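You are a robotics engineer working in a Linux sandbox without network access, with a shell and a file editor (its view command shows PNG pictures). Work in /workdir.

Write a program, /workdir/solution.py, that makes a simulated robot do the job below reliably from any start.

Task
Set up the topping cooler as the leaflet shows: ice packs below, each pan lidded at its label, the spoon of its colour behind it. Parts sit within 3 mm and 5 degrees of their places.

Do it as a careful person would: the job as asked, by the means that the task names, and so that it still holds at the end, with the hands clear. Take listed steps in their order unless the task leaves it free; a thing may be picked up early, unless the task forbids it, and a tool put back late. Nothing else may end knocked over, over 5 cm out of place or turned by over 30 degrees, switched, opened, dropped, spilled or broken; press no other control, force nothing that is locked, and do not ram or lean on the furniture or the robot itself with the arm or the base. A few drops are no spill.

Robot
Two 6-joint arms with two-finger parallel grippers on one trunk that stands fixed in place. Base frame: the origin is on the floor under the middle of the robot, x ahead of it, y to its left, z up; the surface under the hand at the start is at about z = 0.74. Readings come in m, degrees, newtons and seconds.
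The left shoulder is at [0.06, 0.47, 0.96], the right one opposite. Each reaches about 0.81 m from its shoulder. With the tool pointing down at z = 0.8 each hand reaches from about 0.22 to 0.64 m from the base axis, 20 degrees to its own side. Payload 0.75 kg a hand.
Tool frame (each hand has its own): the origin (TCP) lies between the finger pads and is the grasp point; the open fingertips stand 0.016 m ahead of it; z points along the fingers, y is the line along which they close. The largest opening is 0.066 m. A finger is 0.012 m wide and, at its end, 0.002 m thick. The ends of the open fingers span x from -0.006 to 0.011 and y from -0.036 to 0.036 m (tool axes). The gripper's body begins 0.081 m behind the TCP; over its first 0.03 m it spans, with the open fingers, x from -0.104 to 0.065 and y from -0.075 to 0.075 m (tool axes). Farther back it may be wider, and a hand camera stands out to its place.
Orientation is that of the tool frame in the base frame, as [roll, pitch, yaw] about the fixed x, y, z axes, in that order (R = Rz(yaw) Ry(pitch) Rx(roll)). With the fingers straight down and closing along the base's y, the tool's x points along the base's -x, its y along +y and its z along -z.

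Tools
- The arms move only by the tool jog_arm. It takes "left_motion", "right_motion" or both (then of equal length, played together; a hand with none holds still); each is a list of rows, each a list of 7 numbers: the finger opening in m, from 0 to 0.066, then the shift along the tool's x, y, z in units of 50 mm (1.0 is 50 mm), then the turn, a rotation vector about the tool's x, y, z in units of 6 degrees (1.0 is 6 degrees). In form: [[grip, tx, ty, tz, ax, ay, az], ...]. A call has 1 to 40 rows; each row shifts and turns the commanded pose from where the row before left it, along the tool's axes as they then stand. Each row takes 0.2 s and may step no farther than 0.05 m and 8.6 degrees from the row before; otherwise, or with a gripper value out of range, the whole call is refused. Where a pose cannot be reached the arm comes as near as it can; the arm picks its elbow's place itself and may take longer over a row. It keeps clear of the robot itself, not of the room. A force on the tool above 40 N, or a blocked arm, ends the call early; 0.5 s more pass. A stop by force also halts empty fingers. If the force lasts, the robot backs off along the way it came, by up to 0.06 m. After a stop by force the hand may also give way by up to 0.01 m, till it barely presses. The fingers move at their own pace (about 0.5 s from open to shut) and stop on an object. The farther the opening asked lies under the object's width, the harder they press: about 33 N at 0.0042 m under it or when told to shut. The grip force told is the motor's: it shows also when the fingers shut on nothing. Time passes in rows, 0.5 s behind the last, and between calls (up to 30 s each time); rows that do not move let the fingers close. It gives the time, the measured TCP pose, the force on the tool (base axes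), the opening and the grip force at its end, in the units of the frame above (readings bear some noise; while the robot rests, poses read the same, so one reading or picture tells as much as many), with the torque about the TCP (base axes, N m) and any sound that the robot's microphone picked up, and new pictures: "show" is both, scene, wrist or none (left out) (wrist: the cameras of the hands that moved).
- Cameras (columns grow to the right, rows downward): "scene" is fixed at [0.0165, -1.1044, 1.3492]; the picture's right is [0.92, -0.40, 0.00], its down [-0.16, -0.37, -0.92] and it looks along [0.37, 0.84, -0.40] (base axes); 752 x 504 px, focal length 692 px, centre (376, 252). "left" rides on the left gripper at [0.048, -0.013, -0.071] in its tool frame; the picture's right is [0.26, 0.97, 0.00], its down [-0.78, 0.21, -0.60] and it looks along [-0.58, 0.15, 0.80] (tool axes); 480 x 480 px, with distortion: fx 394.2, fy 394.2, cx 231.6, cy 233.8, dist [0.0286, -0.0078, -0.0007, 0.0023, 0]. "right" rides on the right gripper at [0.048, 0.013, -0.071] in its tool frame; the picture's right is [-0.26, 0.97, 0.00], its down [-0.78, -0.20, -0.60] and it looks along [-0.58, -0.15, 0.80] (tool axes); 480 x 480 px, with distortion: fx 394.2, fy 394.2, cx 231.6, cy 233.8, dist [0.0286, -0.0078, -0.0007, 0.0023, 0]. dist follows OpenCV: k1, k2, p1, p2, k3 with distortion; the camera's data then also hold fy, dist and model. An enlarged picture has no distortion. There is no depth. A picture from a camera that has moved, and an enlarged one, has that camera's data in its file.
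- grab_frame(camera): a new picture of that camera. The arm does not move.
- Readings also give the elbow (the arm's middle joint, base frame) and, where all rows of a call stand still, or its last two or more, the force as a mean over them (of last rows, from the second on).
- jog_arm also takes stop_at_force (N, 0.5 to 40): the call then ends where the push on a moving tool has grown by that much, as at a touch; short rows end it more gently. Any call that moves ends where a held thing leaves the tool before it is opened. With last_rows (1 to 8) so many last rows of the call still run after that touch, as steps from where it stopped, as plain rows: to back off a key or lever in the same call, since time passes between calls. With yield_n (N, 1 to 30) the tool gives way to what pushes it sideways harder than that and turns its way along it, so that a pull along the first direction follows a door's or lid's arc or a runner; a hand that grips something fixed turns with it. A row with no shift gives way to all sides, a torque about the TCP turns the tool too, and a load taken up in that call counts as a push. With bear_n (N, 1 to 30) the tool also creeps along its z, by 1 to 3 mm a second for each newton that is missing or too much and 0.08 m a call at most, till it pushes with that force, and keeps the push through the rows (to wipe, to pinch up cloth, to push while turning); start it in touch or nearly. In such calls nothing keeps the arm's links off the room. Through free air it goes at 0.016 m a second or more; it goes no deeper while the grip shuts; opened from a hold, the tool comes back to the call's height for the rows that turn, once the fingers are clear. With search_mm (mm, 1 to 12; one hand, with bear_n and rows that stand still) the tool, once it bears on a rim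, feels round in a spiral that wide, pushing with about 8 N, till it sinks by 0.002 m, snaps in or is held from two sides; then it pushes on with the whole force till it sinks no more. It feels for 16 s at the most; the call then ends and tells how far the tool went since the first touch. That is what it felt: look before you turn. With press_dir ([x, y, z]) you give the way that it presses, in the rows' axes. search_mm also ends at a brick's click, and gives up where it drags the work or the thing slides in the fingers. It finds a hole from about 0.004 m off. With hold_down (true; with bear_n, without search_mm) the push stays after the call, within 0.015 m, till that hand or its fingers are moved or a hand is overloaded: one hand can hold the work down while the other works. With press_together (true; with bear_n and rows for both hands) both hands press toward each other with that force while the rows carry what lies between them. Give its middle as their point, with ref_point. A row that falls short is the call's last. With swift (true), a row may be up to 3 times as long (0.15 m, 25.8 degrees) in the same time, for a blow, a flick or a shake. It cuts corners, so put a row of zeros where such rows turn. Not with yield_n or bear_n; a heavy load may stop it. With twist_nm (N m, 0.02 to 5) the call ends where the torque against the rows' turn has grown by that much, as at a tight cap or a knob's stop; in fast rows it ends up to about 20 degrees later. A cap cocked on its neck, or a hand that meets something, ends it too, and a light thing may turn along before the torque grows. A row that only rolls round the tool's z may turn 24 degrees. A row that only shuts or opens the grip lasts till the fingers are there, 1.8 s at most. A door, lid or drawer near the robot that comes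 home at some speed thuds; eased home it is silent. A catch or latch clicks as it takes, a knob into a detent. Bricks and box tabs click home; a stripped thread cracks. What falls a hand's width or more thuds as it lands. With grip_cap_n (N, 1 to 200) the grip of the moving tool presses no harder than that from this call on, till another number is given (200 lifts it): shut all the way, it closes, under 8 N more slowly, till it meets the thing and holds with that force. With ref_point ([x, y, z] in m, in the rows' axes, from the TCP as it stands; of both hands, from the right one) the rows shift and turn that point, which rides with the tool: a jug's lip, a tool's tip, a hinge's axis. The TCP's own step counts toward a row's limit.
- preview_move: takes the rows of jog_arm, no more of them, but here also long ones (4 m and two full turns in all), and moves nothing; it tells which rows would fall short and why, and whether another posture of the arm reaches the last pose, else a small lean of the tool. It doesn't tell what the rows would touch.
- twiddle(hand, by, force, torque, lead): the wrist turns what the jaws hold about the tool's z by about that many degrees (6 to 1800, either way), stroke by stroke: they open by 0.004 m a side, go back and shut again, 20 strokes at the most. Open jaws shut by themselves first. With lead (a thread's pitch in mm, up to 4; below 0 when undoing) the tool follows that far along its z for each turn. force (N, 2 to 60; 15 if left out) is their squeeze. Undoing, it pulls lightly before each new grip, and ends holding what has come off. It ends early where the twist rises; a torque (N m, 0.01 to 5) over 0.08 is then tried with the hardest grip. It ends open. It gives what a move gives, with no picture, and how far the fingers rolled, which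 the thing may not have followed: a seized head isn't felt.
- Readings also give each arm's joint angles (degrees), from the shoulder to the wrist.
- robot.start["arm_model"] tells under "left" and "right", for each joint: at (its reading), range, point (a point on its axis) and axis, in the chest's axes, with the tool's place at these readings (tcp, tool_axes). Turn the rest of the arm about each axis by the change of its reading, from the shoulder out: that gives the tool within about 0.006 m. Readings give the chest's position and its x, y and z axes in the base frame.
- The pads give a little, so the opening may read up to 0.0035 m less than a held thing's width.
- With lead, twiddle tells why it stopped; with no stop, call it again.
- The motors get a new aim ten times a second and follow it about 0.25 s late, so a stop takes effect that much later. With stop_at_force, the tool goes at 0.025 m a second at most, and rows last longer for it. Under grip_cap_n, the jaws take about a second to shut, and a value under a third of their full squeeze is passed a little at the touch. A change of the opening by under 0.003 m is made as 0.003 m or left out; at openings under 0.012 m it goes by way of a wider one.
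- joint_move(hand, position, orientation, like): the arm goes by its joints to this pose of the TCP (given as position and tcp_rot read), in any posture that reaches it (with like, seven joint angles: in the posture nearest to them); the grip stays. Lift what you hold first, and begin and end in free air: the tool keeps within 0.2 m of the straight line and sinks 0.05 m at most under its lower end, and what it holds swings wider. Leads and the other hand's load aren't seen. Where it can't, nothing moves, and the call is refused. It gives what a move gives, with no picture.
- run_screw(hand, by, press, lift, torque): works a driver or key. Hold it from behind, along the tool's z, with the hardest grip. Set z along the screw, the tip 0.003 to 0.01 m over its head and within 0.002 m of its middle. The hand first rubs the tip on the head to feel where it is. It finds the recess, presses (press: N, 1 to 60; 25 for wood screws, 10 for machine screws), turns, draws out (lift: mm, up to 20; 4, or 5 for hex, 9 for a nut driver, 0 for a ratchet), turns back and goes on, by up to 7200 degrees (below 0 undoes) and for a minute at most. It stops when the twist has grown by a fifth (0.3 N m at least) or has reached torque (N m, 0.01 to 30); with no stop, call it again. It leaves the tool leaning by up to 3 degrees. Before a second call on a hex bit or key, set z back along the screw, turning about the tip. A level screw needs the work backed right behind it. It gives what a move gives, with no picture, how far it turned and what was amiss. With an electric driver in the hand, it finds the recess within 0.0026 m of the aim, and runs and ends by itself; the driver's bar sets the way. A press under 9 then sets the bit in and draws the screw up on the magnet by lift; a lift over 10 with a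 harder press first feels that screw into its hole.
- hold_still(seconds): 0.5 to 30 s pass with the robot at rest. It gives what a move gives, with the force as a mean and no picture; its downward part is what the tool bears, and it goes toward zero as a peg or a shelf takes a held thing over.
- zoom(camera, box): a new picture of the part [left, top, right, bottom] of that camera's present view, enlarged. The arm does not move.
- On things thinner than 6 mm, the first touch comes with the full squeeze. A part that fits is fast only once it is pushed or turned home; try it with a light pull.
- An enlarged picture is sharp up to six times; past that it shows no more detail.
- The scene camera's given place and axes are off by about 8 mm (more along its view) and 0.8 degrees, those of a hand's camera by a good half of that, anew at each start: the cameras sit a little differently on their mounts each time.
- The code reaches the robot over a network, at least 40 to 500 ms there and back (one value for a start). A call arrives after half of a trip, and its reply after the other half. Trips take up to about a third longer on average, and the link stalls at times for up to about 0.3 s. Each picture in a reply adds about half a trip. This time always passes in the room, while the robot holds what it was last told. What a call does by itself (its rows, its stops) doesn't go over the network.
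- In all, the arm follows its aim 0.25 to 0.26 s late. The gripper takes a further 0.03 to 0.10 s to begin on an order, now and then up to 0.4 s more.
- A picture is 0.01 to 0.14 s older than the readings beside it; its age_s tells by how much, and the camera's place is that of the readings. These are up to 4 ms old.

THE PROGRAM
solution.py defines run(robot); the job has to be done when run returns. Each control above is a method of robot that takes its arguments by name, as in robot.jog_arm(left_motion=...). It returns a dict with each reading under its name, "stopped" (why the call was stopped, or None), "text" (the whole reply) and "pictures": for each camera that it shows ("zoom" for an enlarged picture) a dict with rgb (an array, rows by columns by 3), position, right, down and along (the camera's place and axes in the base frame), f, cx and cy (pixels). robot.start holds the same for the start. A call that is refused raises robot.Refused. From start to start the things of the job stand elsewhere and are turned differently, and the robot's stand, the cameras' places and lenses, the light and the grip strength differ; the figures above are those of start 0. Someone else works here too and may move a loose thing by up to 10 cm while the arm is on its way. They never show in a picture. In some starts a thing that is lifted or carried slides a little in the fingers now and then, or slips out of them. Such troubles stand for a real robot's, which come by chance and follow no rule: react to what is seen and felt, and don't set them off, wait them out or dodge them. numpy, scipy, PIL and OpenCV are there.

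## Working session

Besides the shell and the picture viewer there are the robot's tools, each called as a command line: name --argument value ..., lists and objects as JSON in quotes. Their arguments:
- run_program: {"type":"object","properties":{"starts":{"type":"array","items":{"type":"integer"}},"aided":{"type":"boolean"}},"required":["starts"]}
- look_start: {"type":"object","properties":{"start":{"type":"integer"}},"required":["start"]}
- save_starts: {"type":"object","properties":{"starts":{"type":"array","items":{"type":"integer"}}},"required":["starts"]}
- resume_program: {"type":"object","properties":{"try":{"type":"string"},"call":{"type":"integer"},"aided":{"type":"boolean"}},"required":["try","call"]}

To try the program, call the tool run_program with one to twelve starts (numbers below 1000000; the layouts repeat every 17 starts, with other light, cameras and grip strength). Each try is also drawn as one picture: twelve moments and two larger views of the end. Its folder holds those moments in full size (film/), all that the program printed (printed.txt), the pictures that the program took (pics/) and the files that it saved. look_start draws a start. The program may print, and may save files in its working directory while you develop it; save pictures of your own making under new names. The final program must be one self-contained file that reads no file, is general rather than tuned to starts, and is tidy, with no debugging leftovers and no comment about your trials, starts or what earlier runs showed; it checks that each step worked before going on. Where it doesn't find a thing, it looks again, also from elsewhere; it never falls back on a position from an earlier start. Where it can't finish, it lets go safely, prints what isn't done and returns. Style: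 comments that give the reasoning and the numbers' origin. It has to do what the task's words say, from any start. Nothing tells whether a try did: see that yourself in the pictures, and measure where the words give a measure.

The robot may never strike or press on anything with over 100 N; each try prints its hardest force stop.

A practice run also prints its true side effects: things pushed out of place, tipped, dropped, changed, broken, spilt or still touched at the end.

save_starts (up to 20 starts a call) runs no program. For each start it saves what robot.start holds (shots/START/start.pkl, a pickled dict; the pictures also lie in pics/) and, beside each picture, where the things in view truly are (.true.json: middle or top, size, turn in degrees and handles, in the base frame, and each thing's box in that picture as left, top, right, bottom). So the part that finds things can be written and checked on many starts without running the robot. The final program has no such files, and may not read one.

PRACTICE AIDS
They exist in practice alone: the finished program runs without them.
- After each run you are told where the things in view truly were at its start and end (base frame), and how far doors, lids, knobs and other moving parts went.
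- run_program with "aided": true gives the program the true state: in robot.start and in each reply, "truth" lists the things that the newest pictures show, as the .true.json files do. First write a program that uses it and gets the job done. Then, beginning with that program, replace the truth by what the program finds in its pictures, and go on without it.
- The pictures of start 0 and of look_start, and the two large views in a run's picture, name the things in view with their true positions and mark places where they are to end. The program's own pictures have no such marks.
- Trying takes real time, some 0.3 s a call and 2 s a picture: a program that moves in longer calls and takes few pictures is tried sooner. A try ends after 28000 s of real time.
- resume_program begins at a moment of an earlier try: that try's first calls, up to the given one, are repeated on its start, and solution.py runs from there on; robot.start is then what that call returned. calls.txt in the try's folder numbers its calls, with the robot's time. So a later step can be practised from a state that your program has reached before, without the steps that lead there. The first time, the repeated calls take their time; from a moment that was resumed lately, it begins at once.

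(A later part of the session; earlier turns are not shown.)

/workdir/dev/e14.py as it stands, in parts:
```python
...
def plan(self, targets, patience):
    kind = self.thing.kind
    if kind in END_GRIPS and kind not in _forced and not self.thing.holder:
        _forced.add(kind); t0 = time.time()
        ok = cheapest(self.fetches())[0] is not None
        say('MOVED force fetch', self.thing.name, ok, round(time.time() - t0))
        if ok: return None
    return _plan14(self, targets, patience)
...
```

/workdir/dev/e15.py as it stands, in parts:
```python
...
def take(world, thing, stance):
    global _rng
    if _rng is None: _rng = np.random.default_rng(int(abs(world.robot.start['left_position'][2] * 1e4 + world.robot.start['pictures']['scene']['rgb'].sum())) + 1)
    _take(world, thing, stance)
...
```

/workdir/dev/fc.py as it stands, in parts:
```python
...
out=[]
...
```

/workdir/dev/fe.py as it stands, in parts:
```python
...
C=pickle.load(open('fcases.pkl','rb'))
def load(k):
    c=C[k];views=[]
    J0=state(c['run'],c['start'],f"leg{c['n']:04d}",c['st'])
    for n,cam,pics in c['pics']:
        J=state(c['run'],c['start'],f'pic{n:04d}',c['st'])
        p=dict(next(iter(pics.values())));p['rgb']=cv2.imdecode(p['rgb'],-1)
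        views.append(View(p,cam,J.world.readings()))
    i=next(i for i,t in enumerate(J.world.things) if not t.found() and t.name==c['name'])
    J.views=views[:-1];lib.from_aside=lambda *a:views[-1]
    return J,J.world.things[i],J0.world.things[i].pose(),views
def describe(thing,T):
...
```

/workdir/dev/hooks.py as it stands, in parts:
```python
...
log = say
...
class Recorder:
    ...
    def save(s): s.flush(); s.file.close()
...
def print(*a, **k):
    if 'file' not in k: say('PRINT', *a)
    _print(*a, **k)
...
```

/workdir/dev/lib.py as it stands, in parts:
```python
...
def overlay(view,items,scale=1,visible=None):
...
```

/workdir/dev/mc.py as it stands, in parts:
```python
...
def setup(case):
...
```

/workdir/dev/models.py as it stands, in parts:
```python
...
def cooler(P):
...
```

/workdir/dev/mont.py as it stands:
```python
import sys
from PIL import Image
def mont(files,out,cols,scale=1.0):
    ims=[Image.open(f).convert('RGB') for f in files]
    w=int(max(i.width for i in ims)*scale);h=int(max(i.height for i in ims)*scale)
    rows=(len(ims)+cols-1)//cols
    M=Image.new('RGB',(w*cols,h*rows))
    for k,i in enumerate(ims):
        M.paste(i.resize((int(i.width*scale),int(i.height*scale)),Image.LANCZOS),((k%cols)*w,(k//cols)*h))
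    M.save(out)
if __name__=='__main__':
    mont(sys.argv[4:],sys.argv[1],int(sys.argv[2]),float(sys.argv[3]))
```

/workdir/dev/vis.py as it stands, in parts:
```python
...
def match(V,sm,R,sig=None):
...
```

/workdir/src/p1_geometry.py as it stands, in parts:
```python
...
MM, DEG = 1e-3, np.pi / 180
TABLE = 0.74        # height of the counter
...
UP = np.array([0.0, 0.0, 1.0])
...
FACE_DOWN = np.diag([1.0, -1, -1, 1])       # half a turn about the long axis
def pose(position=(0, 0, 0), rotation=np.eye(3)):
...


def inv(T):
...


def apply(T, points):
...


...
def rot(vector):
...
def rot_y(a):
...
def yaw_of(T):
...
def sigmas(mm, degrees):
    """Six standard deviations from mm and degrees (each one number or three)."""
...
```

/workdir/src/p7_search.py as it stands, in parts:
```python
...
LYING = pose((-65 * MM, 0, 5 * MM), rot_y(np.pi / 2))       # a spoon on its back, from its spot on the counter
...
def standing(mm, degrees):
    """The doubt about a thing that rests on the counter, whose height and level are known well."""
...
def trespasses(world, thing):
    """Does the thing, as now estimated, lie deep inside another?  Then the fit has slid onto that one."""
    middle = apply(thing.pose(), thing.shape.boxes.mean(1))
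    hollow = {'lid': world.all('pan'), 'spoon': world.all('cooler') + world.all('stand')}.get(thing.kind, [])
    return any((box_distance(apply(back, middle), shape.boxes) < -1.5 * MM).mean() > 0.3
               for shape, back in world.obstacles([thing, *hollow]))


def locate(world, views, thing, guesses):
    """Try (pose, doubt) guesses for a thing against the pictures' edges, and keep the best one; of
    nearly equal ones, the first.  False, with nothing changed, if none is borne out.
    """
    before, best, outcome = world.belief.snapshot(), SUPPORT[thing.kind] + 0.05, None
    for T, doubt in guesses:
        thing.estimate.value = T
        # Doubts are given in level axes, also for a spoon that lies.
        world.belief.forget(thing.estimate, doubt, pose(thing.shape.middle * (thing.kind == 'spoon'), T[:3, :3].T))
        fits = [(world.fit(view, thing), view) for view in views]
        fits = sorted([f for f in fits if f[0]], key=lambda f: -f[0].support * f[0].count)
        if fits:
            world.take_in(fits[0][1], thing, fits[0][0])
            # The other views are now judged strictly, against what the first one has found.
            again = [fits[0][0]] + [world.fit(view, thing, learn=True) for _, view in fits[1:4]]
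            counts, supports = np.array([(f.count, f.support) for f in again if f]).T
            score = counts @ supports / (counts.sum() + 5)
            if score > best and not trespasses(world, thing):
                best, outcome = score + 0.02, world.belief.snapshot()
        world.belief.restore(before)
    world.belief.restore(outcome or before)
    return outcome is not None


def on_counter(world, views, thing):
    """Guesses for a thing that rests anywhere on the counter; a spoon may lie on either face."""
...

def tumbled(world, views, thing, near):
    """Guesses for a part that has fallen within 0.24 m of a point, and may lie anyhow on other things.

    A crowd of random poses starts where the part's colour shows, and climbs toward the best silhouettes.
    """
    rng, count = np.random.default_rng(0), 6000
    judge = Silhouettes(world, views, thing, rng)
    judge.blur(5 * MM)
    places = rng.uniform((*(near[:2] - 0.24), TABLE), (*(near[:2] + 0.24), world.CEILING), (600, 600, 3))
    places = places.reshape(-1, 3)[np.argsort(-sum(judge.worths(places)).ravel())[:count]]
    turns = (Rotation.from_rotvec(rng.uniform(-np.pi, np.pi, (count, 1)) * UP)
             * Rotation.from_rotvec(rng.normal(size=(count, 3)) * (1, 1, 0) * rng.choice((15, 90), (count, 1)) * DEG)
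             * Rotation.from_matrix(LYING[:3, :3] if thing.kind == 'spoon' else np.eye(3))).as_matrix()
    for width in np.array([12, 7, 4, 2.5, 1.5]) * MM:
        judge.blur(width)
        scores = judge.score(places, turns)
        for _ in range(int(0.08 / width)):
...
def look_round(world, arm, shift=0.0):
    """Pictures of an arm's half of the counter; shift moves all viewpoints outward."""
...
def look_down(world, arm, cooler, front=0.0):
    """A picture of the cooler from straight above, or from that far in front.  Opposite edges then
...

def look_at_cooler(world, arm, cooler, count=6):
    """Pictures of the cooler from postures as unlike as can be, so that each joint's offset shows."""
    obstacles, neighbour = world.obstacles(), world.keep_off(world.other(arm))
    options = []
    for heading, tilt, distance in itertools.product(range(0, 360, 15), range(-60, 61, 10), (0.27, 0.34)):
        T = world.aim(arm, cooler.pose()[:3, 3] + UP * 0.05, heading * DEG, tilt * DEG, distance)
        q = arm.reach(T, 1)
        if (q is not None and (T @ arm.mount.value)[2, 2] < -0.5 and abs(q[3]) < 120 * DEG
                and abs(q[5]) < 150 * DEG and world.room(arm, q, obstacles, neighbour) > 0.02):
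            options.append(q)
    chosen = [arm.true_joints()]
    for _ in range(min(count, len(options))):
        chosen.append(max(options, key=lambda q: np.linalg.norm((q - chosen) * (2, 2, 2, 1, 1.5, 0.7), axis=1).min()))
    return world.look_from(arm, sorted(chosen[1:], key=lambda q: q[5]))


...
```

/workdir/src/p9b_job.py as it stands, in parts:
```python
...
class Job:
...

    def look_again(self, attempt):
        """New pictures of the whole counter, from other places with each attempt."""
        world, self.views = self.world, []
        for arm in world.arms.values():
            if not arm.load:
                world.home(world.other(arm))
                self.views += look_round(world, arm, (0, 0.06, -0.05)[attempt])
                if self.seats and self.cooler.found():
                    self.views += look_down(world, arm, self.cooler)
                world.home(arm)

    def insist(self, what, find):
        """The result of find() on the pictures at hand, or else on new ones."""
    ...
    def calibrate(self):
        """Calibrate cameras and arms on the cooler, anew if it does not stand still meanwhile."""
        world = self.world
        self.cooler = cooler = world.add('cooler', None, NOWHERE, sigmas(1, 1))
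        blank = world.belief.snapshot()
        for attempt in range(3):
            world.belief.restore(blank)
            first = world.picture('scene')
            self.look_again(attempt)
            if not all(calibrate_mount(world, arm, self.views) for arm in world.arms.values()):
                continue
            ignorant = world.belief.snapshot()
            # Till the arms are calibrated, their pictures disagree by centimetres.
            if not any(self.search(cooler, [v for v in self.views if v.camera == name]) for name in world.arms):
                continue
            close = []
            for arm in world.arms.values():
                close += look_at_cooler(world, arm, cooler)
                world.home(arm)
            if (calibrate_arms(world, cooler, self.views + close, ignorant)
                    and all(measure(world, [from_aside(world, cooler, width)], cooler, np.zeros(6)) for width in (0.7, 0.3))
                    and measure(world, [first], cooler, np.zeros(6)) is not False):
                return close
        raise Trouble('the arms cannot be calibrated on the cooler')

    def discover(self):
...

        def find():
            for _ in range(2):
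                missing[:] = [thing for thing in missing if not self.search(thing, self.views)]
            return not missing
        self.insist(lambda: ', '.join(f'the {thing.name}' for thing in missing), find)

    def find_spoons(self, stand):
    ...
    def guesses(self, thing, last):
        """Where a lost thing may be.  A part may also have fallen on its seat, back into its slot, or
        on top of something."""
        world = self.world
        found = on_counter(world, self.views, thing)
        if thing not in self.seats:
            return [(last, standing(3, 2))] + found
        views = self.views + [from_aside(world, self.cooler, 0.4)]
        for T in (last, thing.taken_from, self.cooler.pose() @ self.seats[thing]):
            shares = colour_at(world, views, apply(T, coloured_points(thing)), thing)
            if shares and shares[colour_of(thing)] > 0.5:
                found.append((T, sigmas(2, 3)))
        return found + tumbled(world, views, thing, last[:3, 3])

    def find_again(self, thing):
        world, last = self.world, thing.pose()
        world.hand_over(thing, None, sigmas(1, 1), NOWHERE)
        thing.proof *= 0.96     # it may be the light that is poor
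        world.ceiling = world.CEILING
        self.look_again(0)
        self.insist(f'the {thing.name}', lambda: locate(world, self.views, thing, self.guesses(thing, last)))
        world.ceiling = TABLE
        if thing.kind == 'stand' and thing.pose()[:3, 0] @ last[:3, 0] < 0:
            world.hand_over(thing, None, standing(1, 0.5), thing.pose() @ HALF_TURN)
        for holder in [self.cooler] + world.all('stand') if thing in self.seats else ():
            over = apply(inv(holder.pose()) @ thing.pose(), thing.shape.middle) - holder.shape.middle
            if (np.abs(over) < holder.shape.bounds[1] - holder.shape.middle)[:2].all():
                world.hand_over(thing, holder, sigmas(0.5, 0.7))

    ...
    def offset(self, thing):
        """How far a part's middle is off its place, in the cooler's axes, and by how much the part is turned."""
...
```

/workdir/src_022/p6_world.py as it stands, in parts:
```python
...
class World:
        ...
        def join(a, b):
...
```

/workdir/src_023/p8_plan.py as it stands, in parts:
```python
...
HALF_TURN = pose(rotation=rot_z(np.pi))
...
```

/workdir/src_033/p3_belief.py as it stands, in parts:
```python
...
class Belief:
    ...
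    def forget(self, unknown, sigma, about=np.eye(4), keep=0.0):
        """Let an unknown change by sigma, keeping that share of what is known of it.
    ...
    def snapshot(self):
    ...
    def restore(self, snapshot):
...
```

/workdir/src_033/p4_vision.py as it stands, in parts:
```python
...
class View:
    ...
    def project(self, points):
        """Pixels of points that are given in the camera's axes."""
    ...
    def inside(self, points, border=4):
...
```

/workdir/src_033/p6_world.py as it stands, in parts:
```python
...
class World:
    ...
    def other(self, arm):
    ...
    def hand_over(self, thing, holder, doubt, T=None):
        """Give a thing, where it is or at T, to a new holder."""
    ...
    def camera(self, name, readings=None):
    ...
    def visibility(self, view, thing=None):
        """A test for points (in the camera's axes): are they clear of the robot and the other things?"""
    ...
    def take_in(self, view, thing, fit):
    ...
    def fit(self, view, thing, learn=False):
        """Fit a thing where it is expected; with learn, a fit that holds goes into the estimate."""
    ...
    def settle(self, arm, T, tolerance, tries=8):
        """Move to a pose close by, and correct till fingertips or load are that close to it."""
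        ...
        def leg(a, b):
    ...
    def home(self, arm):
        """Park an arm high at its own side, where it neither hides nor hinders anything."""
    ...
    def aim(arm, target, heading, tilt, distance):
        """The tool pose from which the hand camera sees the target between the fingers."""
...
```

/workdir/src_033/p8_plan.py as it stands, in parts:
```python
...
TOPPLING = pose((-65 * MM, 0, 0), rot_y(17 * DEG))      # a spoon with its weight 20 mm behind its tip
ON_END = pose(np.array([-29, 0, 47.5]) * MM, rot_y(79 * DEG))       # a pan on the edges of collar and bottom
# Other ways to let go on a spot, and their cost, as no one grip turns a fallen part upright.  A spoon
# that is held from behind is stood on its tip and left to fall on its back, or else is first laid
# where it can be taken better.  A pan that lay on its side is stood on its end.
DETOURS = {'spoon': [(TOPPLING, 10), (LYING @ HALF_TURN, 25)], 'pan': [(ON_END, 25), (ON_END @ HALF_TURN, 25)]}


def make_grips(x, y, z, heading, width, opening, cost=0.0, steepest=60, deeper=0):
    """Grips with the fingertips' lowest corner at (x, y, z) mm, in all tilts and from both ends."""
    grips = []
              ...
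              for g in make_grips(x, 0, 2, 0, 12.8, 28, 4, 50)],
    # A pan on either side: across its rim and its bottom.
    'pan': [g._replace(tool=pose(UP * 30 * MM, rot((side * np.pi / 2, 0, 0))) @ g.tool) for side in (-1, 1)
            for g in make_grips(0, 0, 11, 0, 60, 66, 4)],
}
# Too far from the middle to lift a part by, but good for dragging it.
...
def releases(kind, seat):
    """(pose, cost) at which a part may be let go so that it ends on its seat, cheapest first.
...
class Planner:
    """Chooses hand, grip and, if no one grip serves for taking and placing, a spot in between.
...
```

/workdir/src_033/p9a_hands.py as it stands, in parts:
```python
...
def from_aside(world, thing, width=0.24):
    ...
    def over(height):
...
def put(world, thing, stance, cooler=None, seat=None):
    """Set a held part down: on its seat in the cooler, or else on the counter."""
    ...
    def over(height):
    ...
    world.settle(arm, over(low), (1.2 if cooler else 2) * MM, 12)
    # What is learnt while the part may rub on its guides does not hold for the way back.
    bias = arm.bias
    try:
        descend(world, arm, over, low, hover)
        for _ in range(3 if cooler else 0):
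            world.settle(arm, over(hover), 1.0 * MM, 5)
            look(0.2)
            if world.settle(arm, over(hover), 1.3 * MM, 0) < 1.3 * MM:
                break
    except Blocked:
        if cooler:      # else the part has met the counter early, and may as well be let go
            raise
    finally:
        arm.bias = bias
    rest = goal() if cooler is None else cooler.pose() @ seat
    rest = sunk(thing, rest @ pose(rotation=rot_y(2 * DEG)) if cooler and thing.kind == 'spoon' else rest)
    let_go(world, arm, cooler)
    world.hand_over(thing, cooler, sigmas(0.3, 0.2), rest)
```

```bash
cd /workdir/dev && cat > fv.py <<'EOF'
from fe import *
k=int(sys.argv[1]);J,thing,last,views=load(k);W=J.world
G=J.guesses(thing,last);locate(W,J.views,thing,G);T=thing.pose();print(describe(thing,T));ims=[]
for v in views:
    M=inv(W.camera(v.camera,v.readings))@T;c=apply(M,thing.shape.middle)
    if not v.inside(c): continue
    im=overlay(v,[(thing.shape,M,W.visibility(v,thing))],2);u=(v.project(c)*2).astype(int)
    im=np.pad(im,((200,200),(200,200),(0,0)))[u[1]:u[1]+400,u[0]:u[0]+400];ims.append(im)
save(ims[:6],'m0.png',3)
EOF
python fv.py 56; cat > fl.py <<'EOF'
from fe import *
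def sc(k):
    J,thing,last,views=load(k);W=J.world;G=J.guesses(thing,last);out=[]
    for T,d in G:
        before=W.belief.snapshot();thing.estimate.value=T
        W.belief.forget(thing.estimate,d,pose((0,0,0),T[:3,:3].T))
        fits=[(W.fit(v,thing),v) for v in J.views];fits=sorted([f for f in fits if f[0]],key=lambda f:-f[0].support*f[0].count)
        if fits:
            W.take_in(fits[0][1],thing,fits[0][0]);ag=[fits[0][0]]+[W.fit(v,thing,learn=True) for _,v in fits[1:4]]
            c,s=np.array([(f.count,f.support) for f in ag if f]).T;score=c@s/(c.sum()+5);P=thing.pose()
            if score>0.35: out.append(f"t{np.arccos(P[2,2])/DEG:.0f} z{apply(P,thing.shape.middle)[2]*1000:.0f} {score:.2f}/{c.sum():.0f}")
        W.belief.restore(before)
    return f"{k} {[t['tilt'] for t in C[k]['truth']]} "+'; '.join(out)
with Pool(2) as P:
    for s in P.imap(sc,[11,12,17,24,29,36,39,41,43,47,51,52]): print(s,flush=True)
EOF
python fl.py | cut -c1-260
```

```text
[387  32 806] y75 t132
11 [0, 0, 0] t0 z753 0.67/179; t1 z753 0.69/162; t174 z744 0.66/131; t1 z753 0.71/177; t177 z743 0.72/131; t1 z753 0.70/163; t172 z745 0.64/117; t12 z760 0.39/167; t174 z744 0.64/118
12 [0, 0, 0] t0 z753 0.64/124; t2 z754 0.64/126; t178 z744 0.73/93; t2 z755 0.63/126; t178 z745 0.72/92; t2 z755 0.56/124; t178 z745 0.68/92; t155 z758 0.44/87
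17 [0, 0, 0] t0 z752 0.70/81; t1 z751 0.72/79; t2 z753 0.70/80; t178 z742 0.81/47; t2 z753 0.68/80; t178 z743 0.81/47; t2 z753 0.72/81; t178 z742 0.81/46; t2 z753 0.70/80; t178 z742 0.81/47
24 [0, 0, 0] t0 z753 0.37/29; t0 z848 0.71/247; t0 z849 0.71/247; t179 z838 0.80/190; t0 z848 0.71/247; t178 z838 0.72/190; t0 z848 0.71/247; t174 z837 0.62/189; t0 z849 0.71/247; t179 z838 0.82/190
29 [0, 0, 0] t0 z753 0.67/192; t0 z754 0.62/193; t178 z744 0.79/142; t0 z754 0.60/193; t178 z744 0.79/142; t0 z754 0.61/193; t178 z744 0.79/142; t0 z754 0.61/193; t178 z744 0.79/142
36 [0, 0, 0] t0 z752 0.69/114; t6 z755 0.58/113; t175 z744 0.77/88; t9 z757 0.53/114; t173 z746 0.76/88; t8 z756 0.52/113; t173 z746 0.77/90; t4 z752 0.65/112; t178 z743 0.80/89
39 [180, 0, 0] t0 z757 0.47/168; t2 z764 0.58/166; t178 z754 0.83/129; t178 z754 0.79/128; t2 z764 0.58/166; t2 z764 0.58/166; t178 z754 0.83/129; t2 z764 0.57/166; t178 z754 0.76/128
41 [180, 0, 0] t0 z756 0.46/168; t1 z763 0.57/167; t2 z764 0.57/167; t177 z754 0.81/128; t177 z754 0.81/128; t2 z764 0.59/167; t2 z764 0.57/167; t177 z754 0.81/128; t1 z763 0.57/169; t178 z754 0.81/128
43 [180, 0, 0] t0 z757 0.43/165; t2 z763 0.62/168; t177 z754 0.81/129; t2 z764 0.62/164; t2 z763 0.62/167; t178 z754 0.81/129; t2 z763 0.61/167; t178 z753 0.81/129; t178 z753 0.81/129; t2 z763 0.61/167
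47 [11, 0, 0] t0 z756 0.41/152; t10 z758 0.68/154; t173 z749 0.75/114; t10 z759 0.68/154; t172 z749 0.75/113; t10 z759 0.68/154; t172 z749 0.75/114; t10 z758 0.69/154; t173 z749 0.76/112
51 [0, 0, 0] t0 z843 0.71/220; t0 z843 0.71/240; t0 z843 0.72/220; t172 z764 0.52/54; t36 z778 0.36/97; t140 z765 0.58/71; t176 z764 0.67/57; t171 z763 0.59/59
52 [0, 0, 0] t0 z752 0.67/151; t1 z752 0.69/149; t178 z742 0.78/105; t1 z752 0.70/149; t178 z742 0.78/105; t2 z753 0.66/152; t178 z743 0.76/105; t2 z752 0.66/149; t178 z742 0.79/105
```

View /workdir/dev/m0.png

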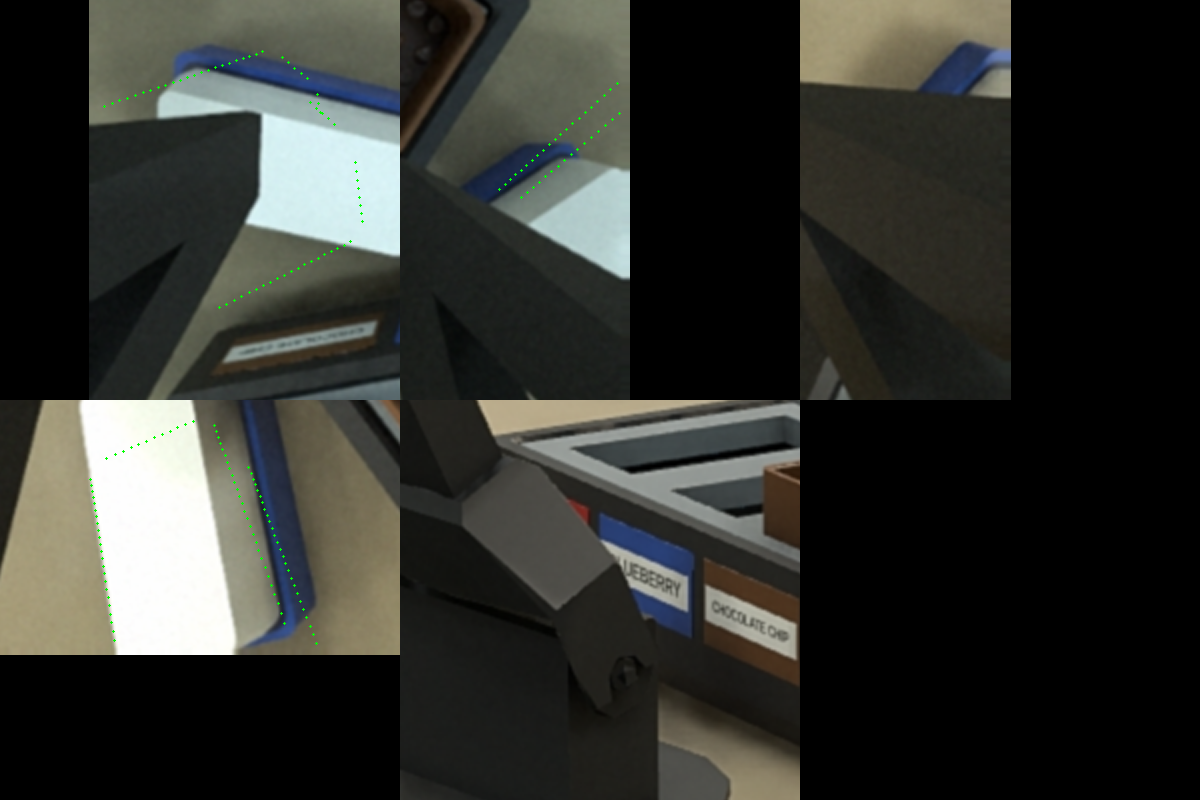

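```bash
cd /workdir && awk '/FOUND 826/,/FIND 9[0-9][0-9]/' runs/035_start42/log.txt | grep -E "see lid|LEG|PRINT|FOUND" | sed -E 's/  +/ /g; s/ q=\[[^]]*\]//g' | cut -c1-200 | head -16; python dev/mont.py dev/m0.png 3 0.9 $(ls runs/035_start42/ov/08[2-7]*.jpg | awk -F/ '$4>"0826"' | awk -F/ '$4<"0831" || ($4>"0855" && $4<"0872")' | head -6)
```

```text
FOUND 826 lid [ 0.55 -0.22 0.757] 124 [ 0.082 -0.171 0.982] None [([0.546, -0.224, 0.757], -147.0, 11), ([0.645, -0.222, 0.753], -89.0, 0), ([0.512, -0.023, 0.843], -89.0, 0)] 78s
LEG call 826 t=1436 lid right g=0.2 at [ 0.552 -0.218 0.744] c=3.3 tilt=56 -> seat [0.516 0.059 0.831] c=5.0 tilt=60 (1s)
 see lid False r81:0.41 r81:0.39 [0. 0. 0. 0. 0. 0.]
PRINT the lid is not where it was; trying again
FOUND 854 lid [ 0.551 -0.22 0.757] 124 [ 0.055 -0.184 0.981] None [([0.546, -0.224, 0.757], -147.0, 11), ([0.645, -0.222, 0.753], -89.0, 0), ([0.512, -0.023, 0.843], -89.0, 0)] 79s
LEG call 854 t=1521 lid right g=0.2 at [ 0.553 -0.218 0.744] c=3.9 tilt=57 -> seat [0.516 0.059 0.831] c=5.5 tilt=60 (1s)
 see lid True r76:0.53 r77:0.53 [-0.1 1.6 2.1 -0.2 1.4 -1.3]
 see lid True r97:0.46 r98:0.45 [ 0.5 0.4 -0.6 -0.2 0.3 -1. ]
 see lid False r126:0.37 r129:0.38 [0. 0. 0. 0. 0. 0.]
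PRINT the lid is not where it was; trying again
FOUND 897 lid [ 0.552 -0.22 0.758] 123 [ 0.023 -0.171 0.985] None [([0.546, -0.224, 0.757], -147.0, 11), ([0.645, -0.222, 0.753], -89.0, 0), ([0.512, -0.023, 0.843], -89.0, 0)] 86s
LEG call 897 t=1629 lid right g=0.0 at [ 0.554 -0.219 0.745] c=4.6 tilt=59 -> seat [0.516 0.059 0.831] c=5.3 tilt=60 (1s)
 see lid True r76:0.47 r76:0.47 [-1.1 2.3 1. -0.3 0.4 -0.4]
 see lid False r109:0.37 r112:0.33 [0. 0. 0. 0. 0. 0.]
PRINT the lid is not where it was; trying again
```

View /workdir/dev/m0.png

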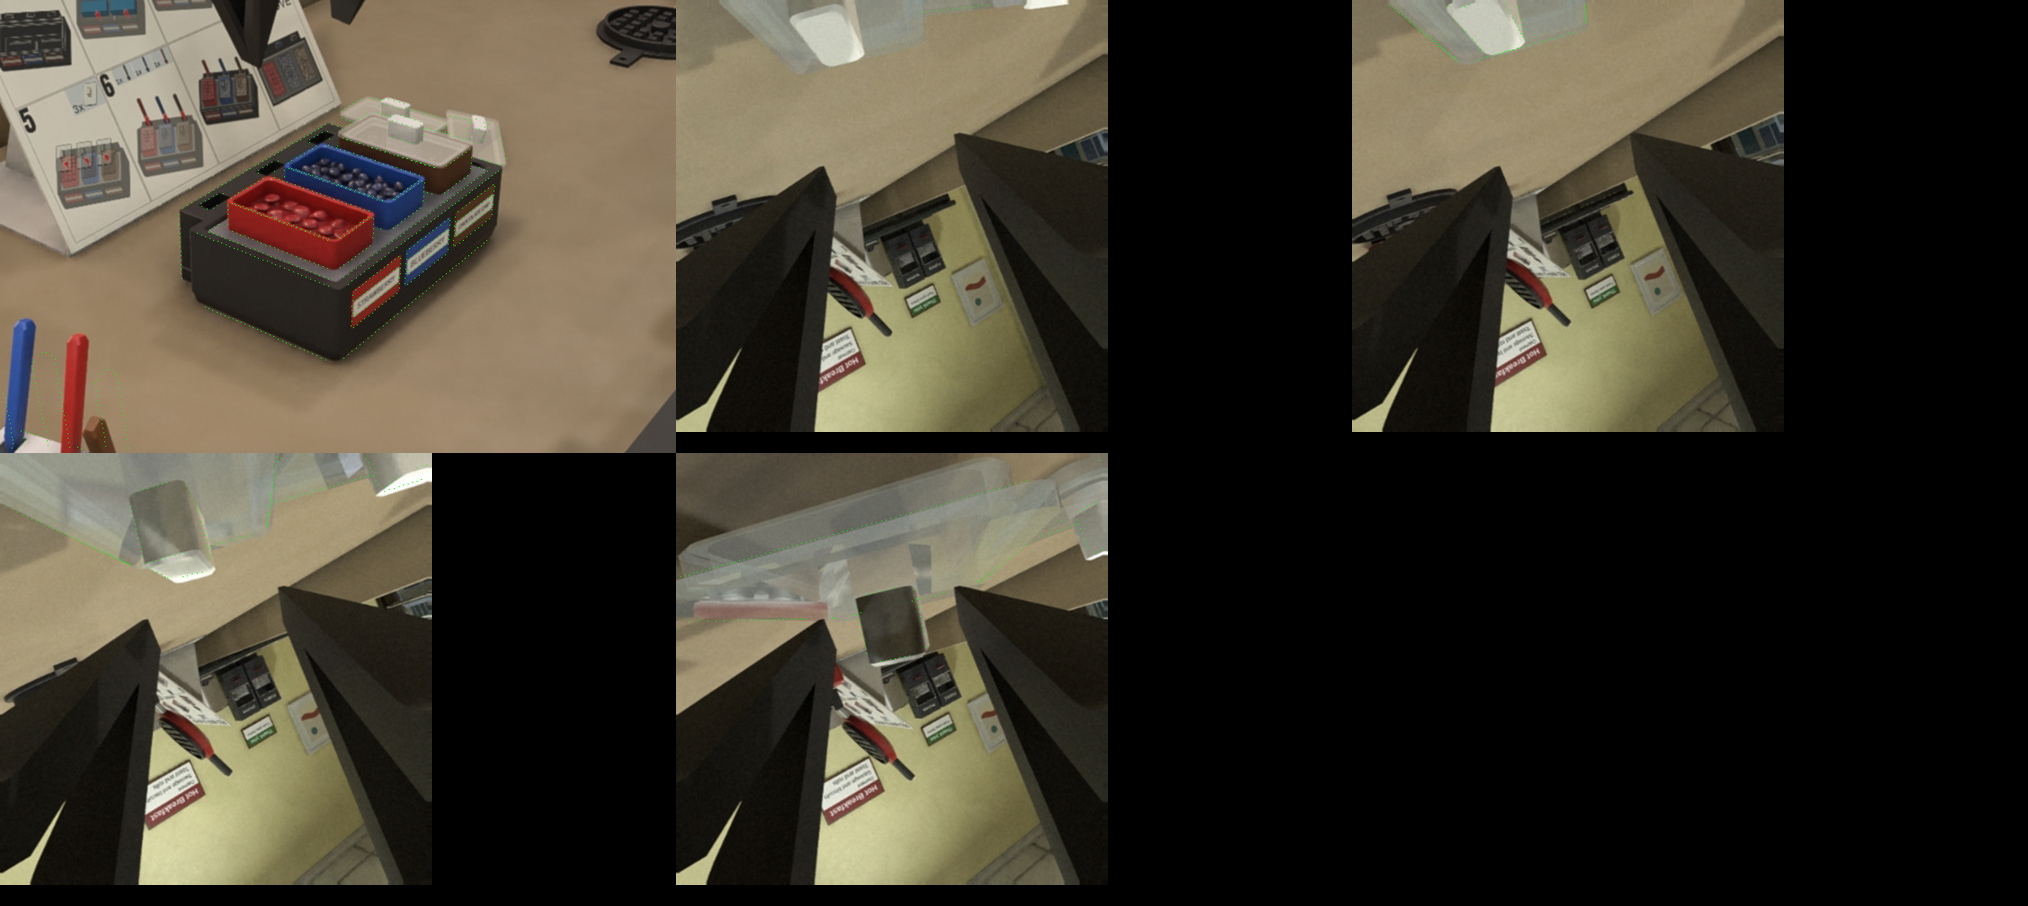

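```bash
cd /workdir && python - <<'EOF'
def sub(p,*pairs):
    s=open(p).read()
    for a,b in pairs:
        assert s.count(a)==1,(p,a,s.count(a))
        s=s.replace(a,b)
    open(p,'w').write(s)
sub('src/p7_search.py',
('''    """Does the thing, as now estimated, lie deep inside another?  Then the fit has slid onto that one."""
''','''    """Does the thing, as now estimated, lie deep inside the counter or another thing?  Then the fit
    has slid onto other edges."""
    if apply(thing.pose(), thing.shape.skin)[:, 2].min() < TABLE - 8 * MM and thing.kind == 'lid':
        return True
'''),
('''            score = counts @ supports / (counts.sum() + 5)
''','''            score = counts @ supports / (counts.sum() + 5)
            if thing.kind == 'lid' and thing.pose()[2, 2] < 0:
                score -= 0.15       # what it gains just by hiding the faint edges of its knob
'''),
('''def tumbled(world, views, thing, near):
    """Guesses for a part that has fallen within 0.24 m of a point, and may lie anyhow on other things.
''','''def tumbled(world, views, thing, near, radius):
    """Guesses for a part that has fallen near a point, and may lie anyhow on other things.
'''),
("(*(near[:2] - 0.24), TABLE), (*(near[:2] + 0.24), world.CEILING)","(*(near[:2] - radius), TABLE), (*(near[:2] + radius), world.CEILING)"),
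('''def look_at_cooler(world, arm, cooler, count=6):
    """Pictures of the cooler from postures as unlike as can be, so that each joint's offset shows."""
''','''def look_all_round(world, arm, target, count):
    """Pictures of a point from postures as unlike as can be, so that each side of a thing there
    shows, and each joint's offset."""
'''),
("world.aim(arm, cooler.pose()[:3, 3] + UP * 0.05, heading","world.aim(arm, target, heading"),
)
sub('src/p7_search.py',("    if apply(thing.pose(), thing.shape.skin)[:, 2].min() < TABLE - 8 * MM and thing.kind == 'lid':\n","    if apply(thing.pose(), thing.shape.skin)[:, 2].min() < TABLE - 8 * MM:\n"))
sub('src/p9b_job.py',
('''    def look_again(self, attempt):
        """New pictures of the whole counter, from other places with each attempt."""
        world, self.views = self.world, []
        for arm in world.arms.values():
            if not arm.load:
                world.home(world.other(arm))
                self.views += look_round(world, arm, (0, 0.06, -0.05)[attempt])
                if self.seats and self.cooler.found():
                    self.views += look_down(world, arm, self.cooler)
                world.home(arm)
''','''    def in_turn(self, look):
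        """The pictures that look(arm) takes with each empty hand, while the other is parked."""
        world, views = self.world, []
        for arm in world.arms.values():
            if not arm.load:
                world.home(world.other(arm))
                views += look(arm)
                world.home(arm)
        return views

    def look_again(self, attempt):
        """New pictures of the whole counter, from other places with each attempt."""
        def look(arm):
            views = look_round(self.world, arm, (0, 0.06, -0.05)[attempt])
            return views + (look_down(self.world, arm, self.cooler) if self.seats and self.cooler.found() else [])
        self.views = self.in_turn(look)
'''),
('''            close = []
            for arm in world.arms.values():
                close += look_at_cooler(world, arm, cooler)
                world.home(arm)
''','''            close = self.in_turn(lambda arm: look_all_round(world, arm, cooler.pose()[:3, 3] + UP * 0.05, 6))
'''),
('''        """Where a lost thing may be.  A part may also have fallen on its seat, back into its slot, or
        on top of something."""
        world = self.world
        found = on_counter(world, self.views, thing)
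        if thing not in self.seats:
            return [(last, standing(3, 2))] + found
        views = self.views + [from_aside(world, self.cooler, 0.4)]
        for T''','''        """Where a lost thing may be.  A part may also have fallen on its seat, back into its slot, or
        on top of something; the likeliest such place is looked at from close by."""
        world = self.world
        found = on_counter(world, self.views, thing)
        if thing not in self.seats:
            return [(last, standing(3, 2))] + found
        aside = [from_aside(world, self.cooler, 0.4)]
        place = apply(tumbled(world, self.views + aside, thing, last[:3, 3], 0.24)[0][0], thing.shape.middle)
        self.views += self.in_turn(lambda arm: look_all_round(world, arm, place, 2))
        views = self.views + aside
        for T'''),
("tumbled(world, views, thing, last[:3, 3])","tumbled(world, views, thing, place, 0.08)"),
("        self.insist(f'the {thing.name}', lambda: locate(world, self.views, thing, self.guesses(thing, last)))\n",
"""
        def find():
            guesses = self.guesses(thing, last)
            return locate(world, self.views, thing, guesses)
        self.insist(f'the {thing.name}', find)
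"""),
)
sub('src/p8_plan.py',
('''ON_END = pose(np.array([-29, 0, 47.5]) * MM, rot_y(79 * DEG))       # a pan on the edges of collar and bottom
# Other ways to let go on a spot, and their cost, as no one grip turns a fallen part upright.  A spoon
# that is held from behind is stood on its tip and left to fall on its back, or else is first laid
# where it can be taken better.  A pan that lay on its side is stood on its end.
DETOURS = {'spoon': [(TOPPLING, 10), (LYING @ HALF_TURN, 25)], 'pan': [(ON_END, 25), (ON_END @ HALF_TURN, 25)]}
''','''ON_END = pose(np.array([-29, 0, 47.5]) * MM, rot_y(79 * DEG))       # a pan on the edges of collar and bottom
ON_EDGE = pose(np.array([26, 0, 47.5]) * MM, rot_y(65 * DEG))       # a lid on one end, 20 degrees off balance
# Other ways to let go on a spot, and their cost, as no one grip turns a fallen part upright.  A spoon
# that is held from behind is stood on its tip and left to fall on its back, or else is first laid
# where it can be taken better.  A lid that lay face down is left to fall likewise, and a pan that
# has fallen over is first stood on its end.
DETOURS = {'spoon': [(TOPPLING, 10), (LYING @ HALF_TURN, 25)], 'lid': [(ON_EDGE, 10), (ON_EDGE @ HALF_TURN, 10)],
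           'pan': [(ON_END, 25), (ON_END @ HALF_TURN, 25)]}
'''),
('''    # A pan on either side: across its rim and its bottom.
    'pan': [g._replace(tool=pose(UP * 30 * MM, rot((side * np.pi / 2, 0, 0))) @ g.tool) for side in (-1, 1)
            for g in make_grips(0, 0, 11, 0, 60, 66, 4)],
''','''    # A pan on either side: across its rim and its bottom.  Face down: by its tub.
    'pan': [g._replace(tool=pose(UP * 30 * MM, rot((side * np.pi / 2, 0, 0))) @ g.tool) for side in (-1, 1)
            for g in make_grips(0, 0, 11, 0, 60, 66, 4)]
           + [g._replace(tool=FACE_DOWN @ g.tool) for g in make_grips(0, 0, -30, 0, 48, 66, 4)],
    # A lid face down: by the edges of its plate.
    'lid': [g._replace(tool=FACE_DOWN @ g.tool) for g in make_grips(0, 0, -15, 0, 58, 66, 4)],
'''))
sub('src/p9a_hands.py',
('''            if world.settle(arm, over(hover), 1.3 * MM, 0) < 1.3 * MM:
                break
''','''            # If the part rests on something, each degree more of lead presses it with some 20 N.
            if world.settle(arm, over(hover), 1.3 * MM, 0) < 1.3 * MM or np.abs(arm.bias - bias)[:3].max() > 0.8 * DEG:
                break
'''))
EOF
python - <<'EOF'
# how often would the new limit on pressing have cut the last loop of put() short, and did the later rounds help?
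import glob,re,numpy as np
n=cut=0
for f in sorted(glob.glob('/workdir/runs/02[56]_start*/log.txt')+glob.glob('/workdir/runs/03[45]_start*/log.txt')):
    L=open(f).read().split('\n');hist=[]
    for l in L:
        m=re.match(r'\s+settle (\d+) \[([^\]]*)\] \[([^\]]*)\]',l)
        if l.lower().startswith('leg'): hist=[];name=l.split('t=')[-1] if 0 else ' '.join(l.split()[4:6])
        if m: hist.append((int(m[1]),np.array(m[2].split(),float),np.array(m[3].split(),float)))
        elif l.startswith('   picture') and hist and hist[-1] is not None: hist.append(None)
        if l.startswith('  OFF') and hist:
            idx=[i for i,h in enumerate(hist) if h is None]
            if len(idx)>=3:
                base=hist[idx[1]+1][2];checks=[hist[i+1] for i in idx[2:] if i+1<len(hist) and len(hist[i+1][1])==1];n+=1
                for k,c in enumerate(checks[:-1]):
                    if np.abs(c[2]-base)[:3].max()>0.8: cut+=1;print(f[14:-8],name,[(float(c[1][0]),round(float(np.abs(c[2]-base)[:3].max()),1)) for c in checks],re.sub(' +',' ',l)[4:50]);break
            hist=[]
print(n,cut)
EOF
```

```text
298 0
```

```bash
cd /workdir/dev && sed -i 's/    J.views=views\[:-1\];/    J.in_turn=lambda look:[];J.views=views[:-1];/' fe.py && (V=1 python fe.py > o1.txt 2>&1; echo done >> o1.txt); grep -c "ok " o1.txt; grep -A1 BAD o1.txt | cut -c1-330; tail -2 o1.txt | cut -c1-200
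```

```text
Still running in the background as job /tmp/bash_jobs.1000/e0279b486955 (pid 11947).
```

```bash
cd /workdir/dev && cat mc.py | head -70
```

```text
"""cases: parts moved by someone, or dropped along their way"""
from lib import *
import re
def legs(run, s):
    for line in open(f'/workdir/runs/{run:03d}_start{s}/log.txt'):
        m = re.match(r'LEG call (\d+) t=\d+ (.*?) (left|right) g=\S+ at \[(.*?)\].*-> \w+ \[(.*?)\]', line)
        if m: yield int(m[1]), m[2], np.array(m[4].split(), float), np.array(m[5].split(), float)
RUNS = [(25,3),(25,7),(25,11),(25,13),(26,12),(26,5),(26,14),(26,15),(26,16),(26,4),(27,17),(27,18),(27,23),(27,25)]
def load(run, s, n, name, at):
    J = state(run, s, f'leg{n:04d}')
    for t in J.world.things: t.shape = SHAPES[t.kind]
    return J, min((t for t in J.world.things if t.name == name), key=lambda t: np.linalg.norm(t.pose()[:3, 3] - at))
def free(W, t, T, gap):
    p = apply(T, t.shape.skin)
    return p[:, 0].min() > 0.21 and np.abs(p[:, 1]).max() < 0.62 and W.distances(p, W.obstacles([t]), floor=False).min() > gap
def make(per=3):
    rng = np.random.default_rng(1); out = []
    for run, s in RUNS:
        for n, name, at, to in legs(run, s):
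            J, t = load(run, s, n, name, at); W = J.world
            if t.holder is J.cooler: continue
            T0 = t.pose()
            for mode in ('moved', 'dropped'):
                if mode == 'moved' and t.holder: continue
                got = 0
                for _ in range(60):
                    if mode == 'moved':
                        a = rng.uniform(0, 2 * np.pi); T = shifted(T0, rot_z(a)[:, 0] * rng.uniform(0.04, 0.1))
                    else:
                        p = at + (to - at) * rng.uniform(0, 1) + rng.normal(size=3) * 0.04
                        if t.kind == 'spoon': T = on_table(p[0], p[1], rng.uniform(-np.pi, np.pi)) @ LYING @ (HALF_TURN if rng.random() < .5 else np.eye(4))
                        else: T = on_table(p[0], p[1], yaw_of(T0) + rng.normal() * 0.5)
                    if free(W, t, T, 0.008 if mode == 'moved' else 0.001):
                        out.append((run, s, n, name, at, mode, T)); got += 1
                        if got == per: break
    return out
def setup(case):
    run, s, n, name, at, mode, T = case
    J, t = load(run, s, n, name, at); J.world.hand_over(t, None, sigmas(1, 1), T); return J, t
if __name__ == '__main__':
    cs = make(); pickle.dump(cs, open('cases.pkl', 'wb')); print(len(cs))
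```

```bash
cd /workdir/dev && cat > mc5.py <<'EOF'
import os
os.environ['OMP_NUM_THREADS']=os.environ['OPENBLAS_NUM_THREADS']='1'
from mc import *
from multiprocessing import Pool
cs=[c for c in pickle.load(open('cases.pkl','rb')) if c[5]=='dropped' and c[3].split()[-1] in ('lid','pan')]
def one(c):
    J,t=setup(c);W=J.world;h=t.shape.bounds[1,2]
    W.hand_over(t,None,sigmas(1,1),c[6]@pose(UP*h)@FACE_DOWN);out=[];t0=time.time()
    for k in range(5):
        try: leg=Planner(W,t,[]).plan(releases(t.kind,J.cooler.pose()@J.seats[t]),5+k)
        except Trouble as e: out.append(str(e));break
        if leg is None: out.append('NONE');break
        T=leg.give.thing;tilt=np.arccos(np.clip(T[2,2],-1,1))/DEG
        out.append(f"{leg.take.arm.name[0]}{leg.take.cost:.0f}+{leg.give.cost:.0f}>{'seat' if leg.final else 't%.0f'%tilt}")
        if leg.final: break
        if t.kind=='lid' and tilt>30: T=T@inv(ON_EDGE)
        W.hand_over(t,None,sigmas(1,1),T)
    return f"{t.kind} {c[6][:2,3]} y{yaw_of(c[6])/DEG:.0f} {' '.join(out)} {time.time()-t0:.0f}s"
rng=np.random.default_rng(0)
for i in rng.permutation(len(cs))[:24]: print(one(cs[i]),flush=True)
EOF
timeout 560 python mc5.py 2>&1 | cut -c1-150
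```

```text
pan [0.269 0.051] y-8 l2+2>t79 l2+1>seat 6s
lid [ 0.599 -0.333] y65 there is no place to set down the lid 2s
pan [ 0.46  -0.104] y-10 r2+2>t79 l2+2>seat 5s
pan [0.316 0.095] y-25 l2+2>t79 l2+2>seat 5s
pan [ 0.343 -0.019] y3 l2+2>t79 l1+2>seat 6s
pan [ 0.562 -0.278] y29 there is no place to set down the brown pan 2s
pan [ 0.584 -0.351] y14 there is no place to set down the brown pan 2s
pan [ 0.279 -0.207] y82 l1+3>t79 l1+2>seat 11s
pan [ 0.47 -0.08] y-44 r3+2>t79 r2+1>t0 l0+0>seat 10s
pan [ 0.484 -0.225] y22 there is no place to set down the brown pan 1s
lid [ 0.535 -0.473] y34 there is no place to set down the lid 3s
pan [ 0.301 -0.034] y13 there is no place to set down the brown pan 3s
pan [ 0.46  -0.222] y46 r1+3>t79 l1+2>seat 6s
lid [ 0.408 -0.111] y2 there is no place to set down the lid 3s
lid [ 0.487 -0.172] y71 there is no place to set down the lid 2s
lid [ 0.597 -0.259] y52 there is no place to set down the lid 2s
pan [ 0.446 -0.229] y49 r1+4>t79 l2+2>seat 7s
lid [0.35  0.026] y70 there is no place to set down the lid 2s
lid [ 0.561 -0.283] y62 there is no place to set down the lid 2s
lid [0.392 0.108] y61 there is no place to set down the lid 6s
lid [ 0.711 -0.413] y-40 there is no place to set down the lid 2s
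pan [0.318 0.039] y54 l2+2>t79 r2+1>t0 l0+0>seat 15s
pan [ 0.444 -0.302] y-30 r0+5>t79 r2+1>seat 8s
pan [ 0.485 -0.237] y-14 r1+5>t79 r2+1>seat 9s
```

```bash
cd /workdir; tail -3 dev/o1.txt; grep -c . dev/o1.txt; grep -A1 BAD dev/o1.txt | cut -c1-220 | head -40; wc -l src/*; ls; diff -rq src src_033
```

```text
34 ok  brown pan [387  41 772] y-43 t0 | true ([0.389, 0.043, 0.77], -133.0, 0) 45+1s
35 ok  blue pan [369 -37 770] y-26 t78 | true ([0.371, -0.037, 0.767], -119.0, 78) 39+1s
36 ok  lid [298   1 752] y-88 t0 | true ([0.3, 0.003, 0.753], 2.0, 0) 33+1s
39
17 BAD lid [ 757 -410  751] y-1 t1 | true ([0.743, -0.425, 0.753], -92.0, 0) 37+1s
      [ 751 -411  753] y-5 t0; [685 585 753] y20 t0; [ 760 -408  752] y2 t0; [ 750 -410  756] y-0 t4; [ 749 -411  745] y180 t176; [ 748 -409  758] y-2 t6; [ 747 -410  746] y178 t174; [ 753 -410  755] y-0 t1; [ 752 -412  
--
33 BAD brown pan None | true ([0.375, -0.074, 0.815], -112.0, 0) 61+1s
      [373 -73 814] y-21 t4; [371 -72 813] y-19 t4; [373 -73 815] y-18 t4; [378 -74 814] y159 t1
   151 src/p1_geometry.py
   225 src/p2_shapes.py
    79 src/p3_belief.py
   169 src/p4_vision.py
   218 src/p5_arm.py
   399 src/p6_world.py
   357 src/p7_search.py
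   281 src/p8_plan.py
   280 src/p9a_hands.py
   390 src/p9b_job.py
  2549 total
build.sh
dev
pics
runs
shots
solution.py
src
src_013
src_022
src_023
src_024
src_025b
src_033
start0
Files src/p1_geometry.py and src_033/p1_geometry.py differ
Files src/p7_search.py and src_033/p7_search.py differ
Files src/p8_plan.py and src_033/p8_plan.py differ
Files src/p9a_hands.py and src_033/p9a_hands.py differ
Files src/p9b_job.py and src_033/p9b_job.py differ
```

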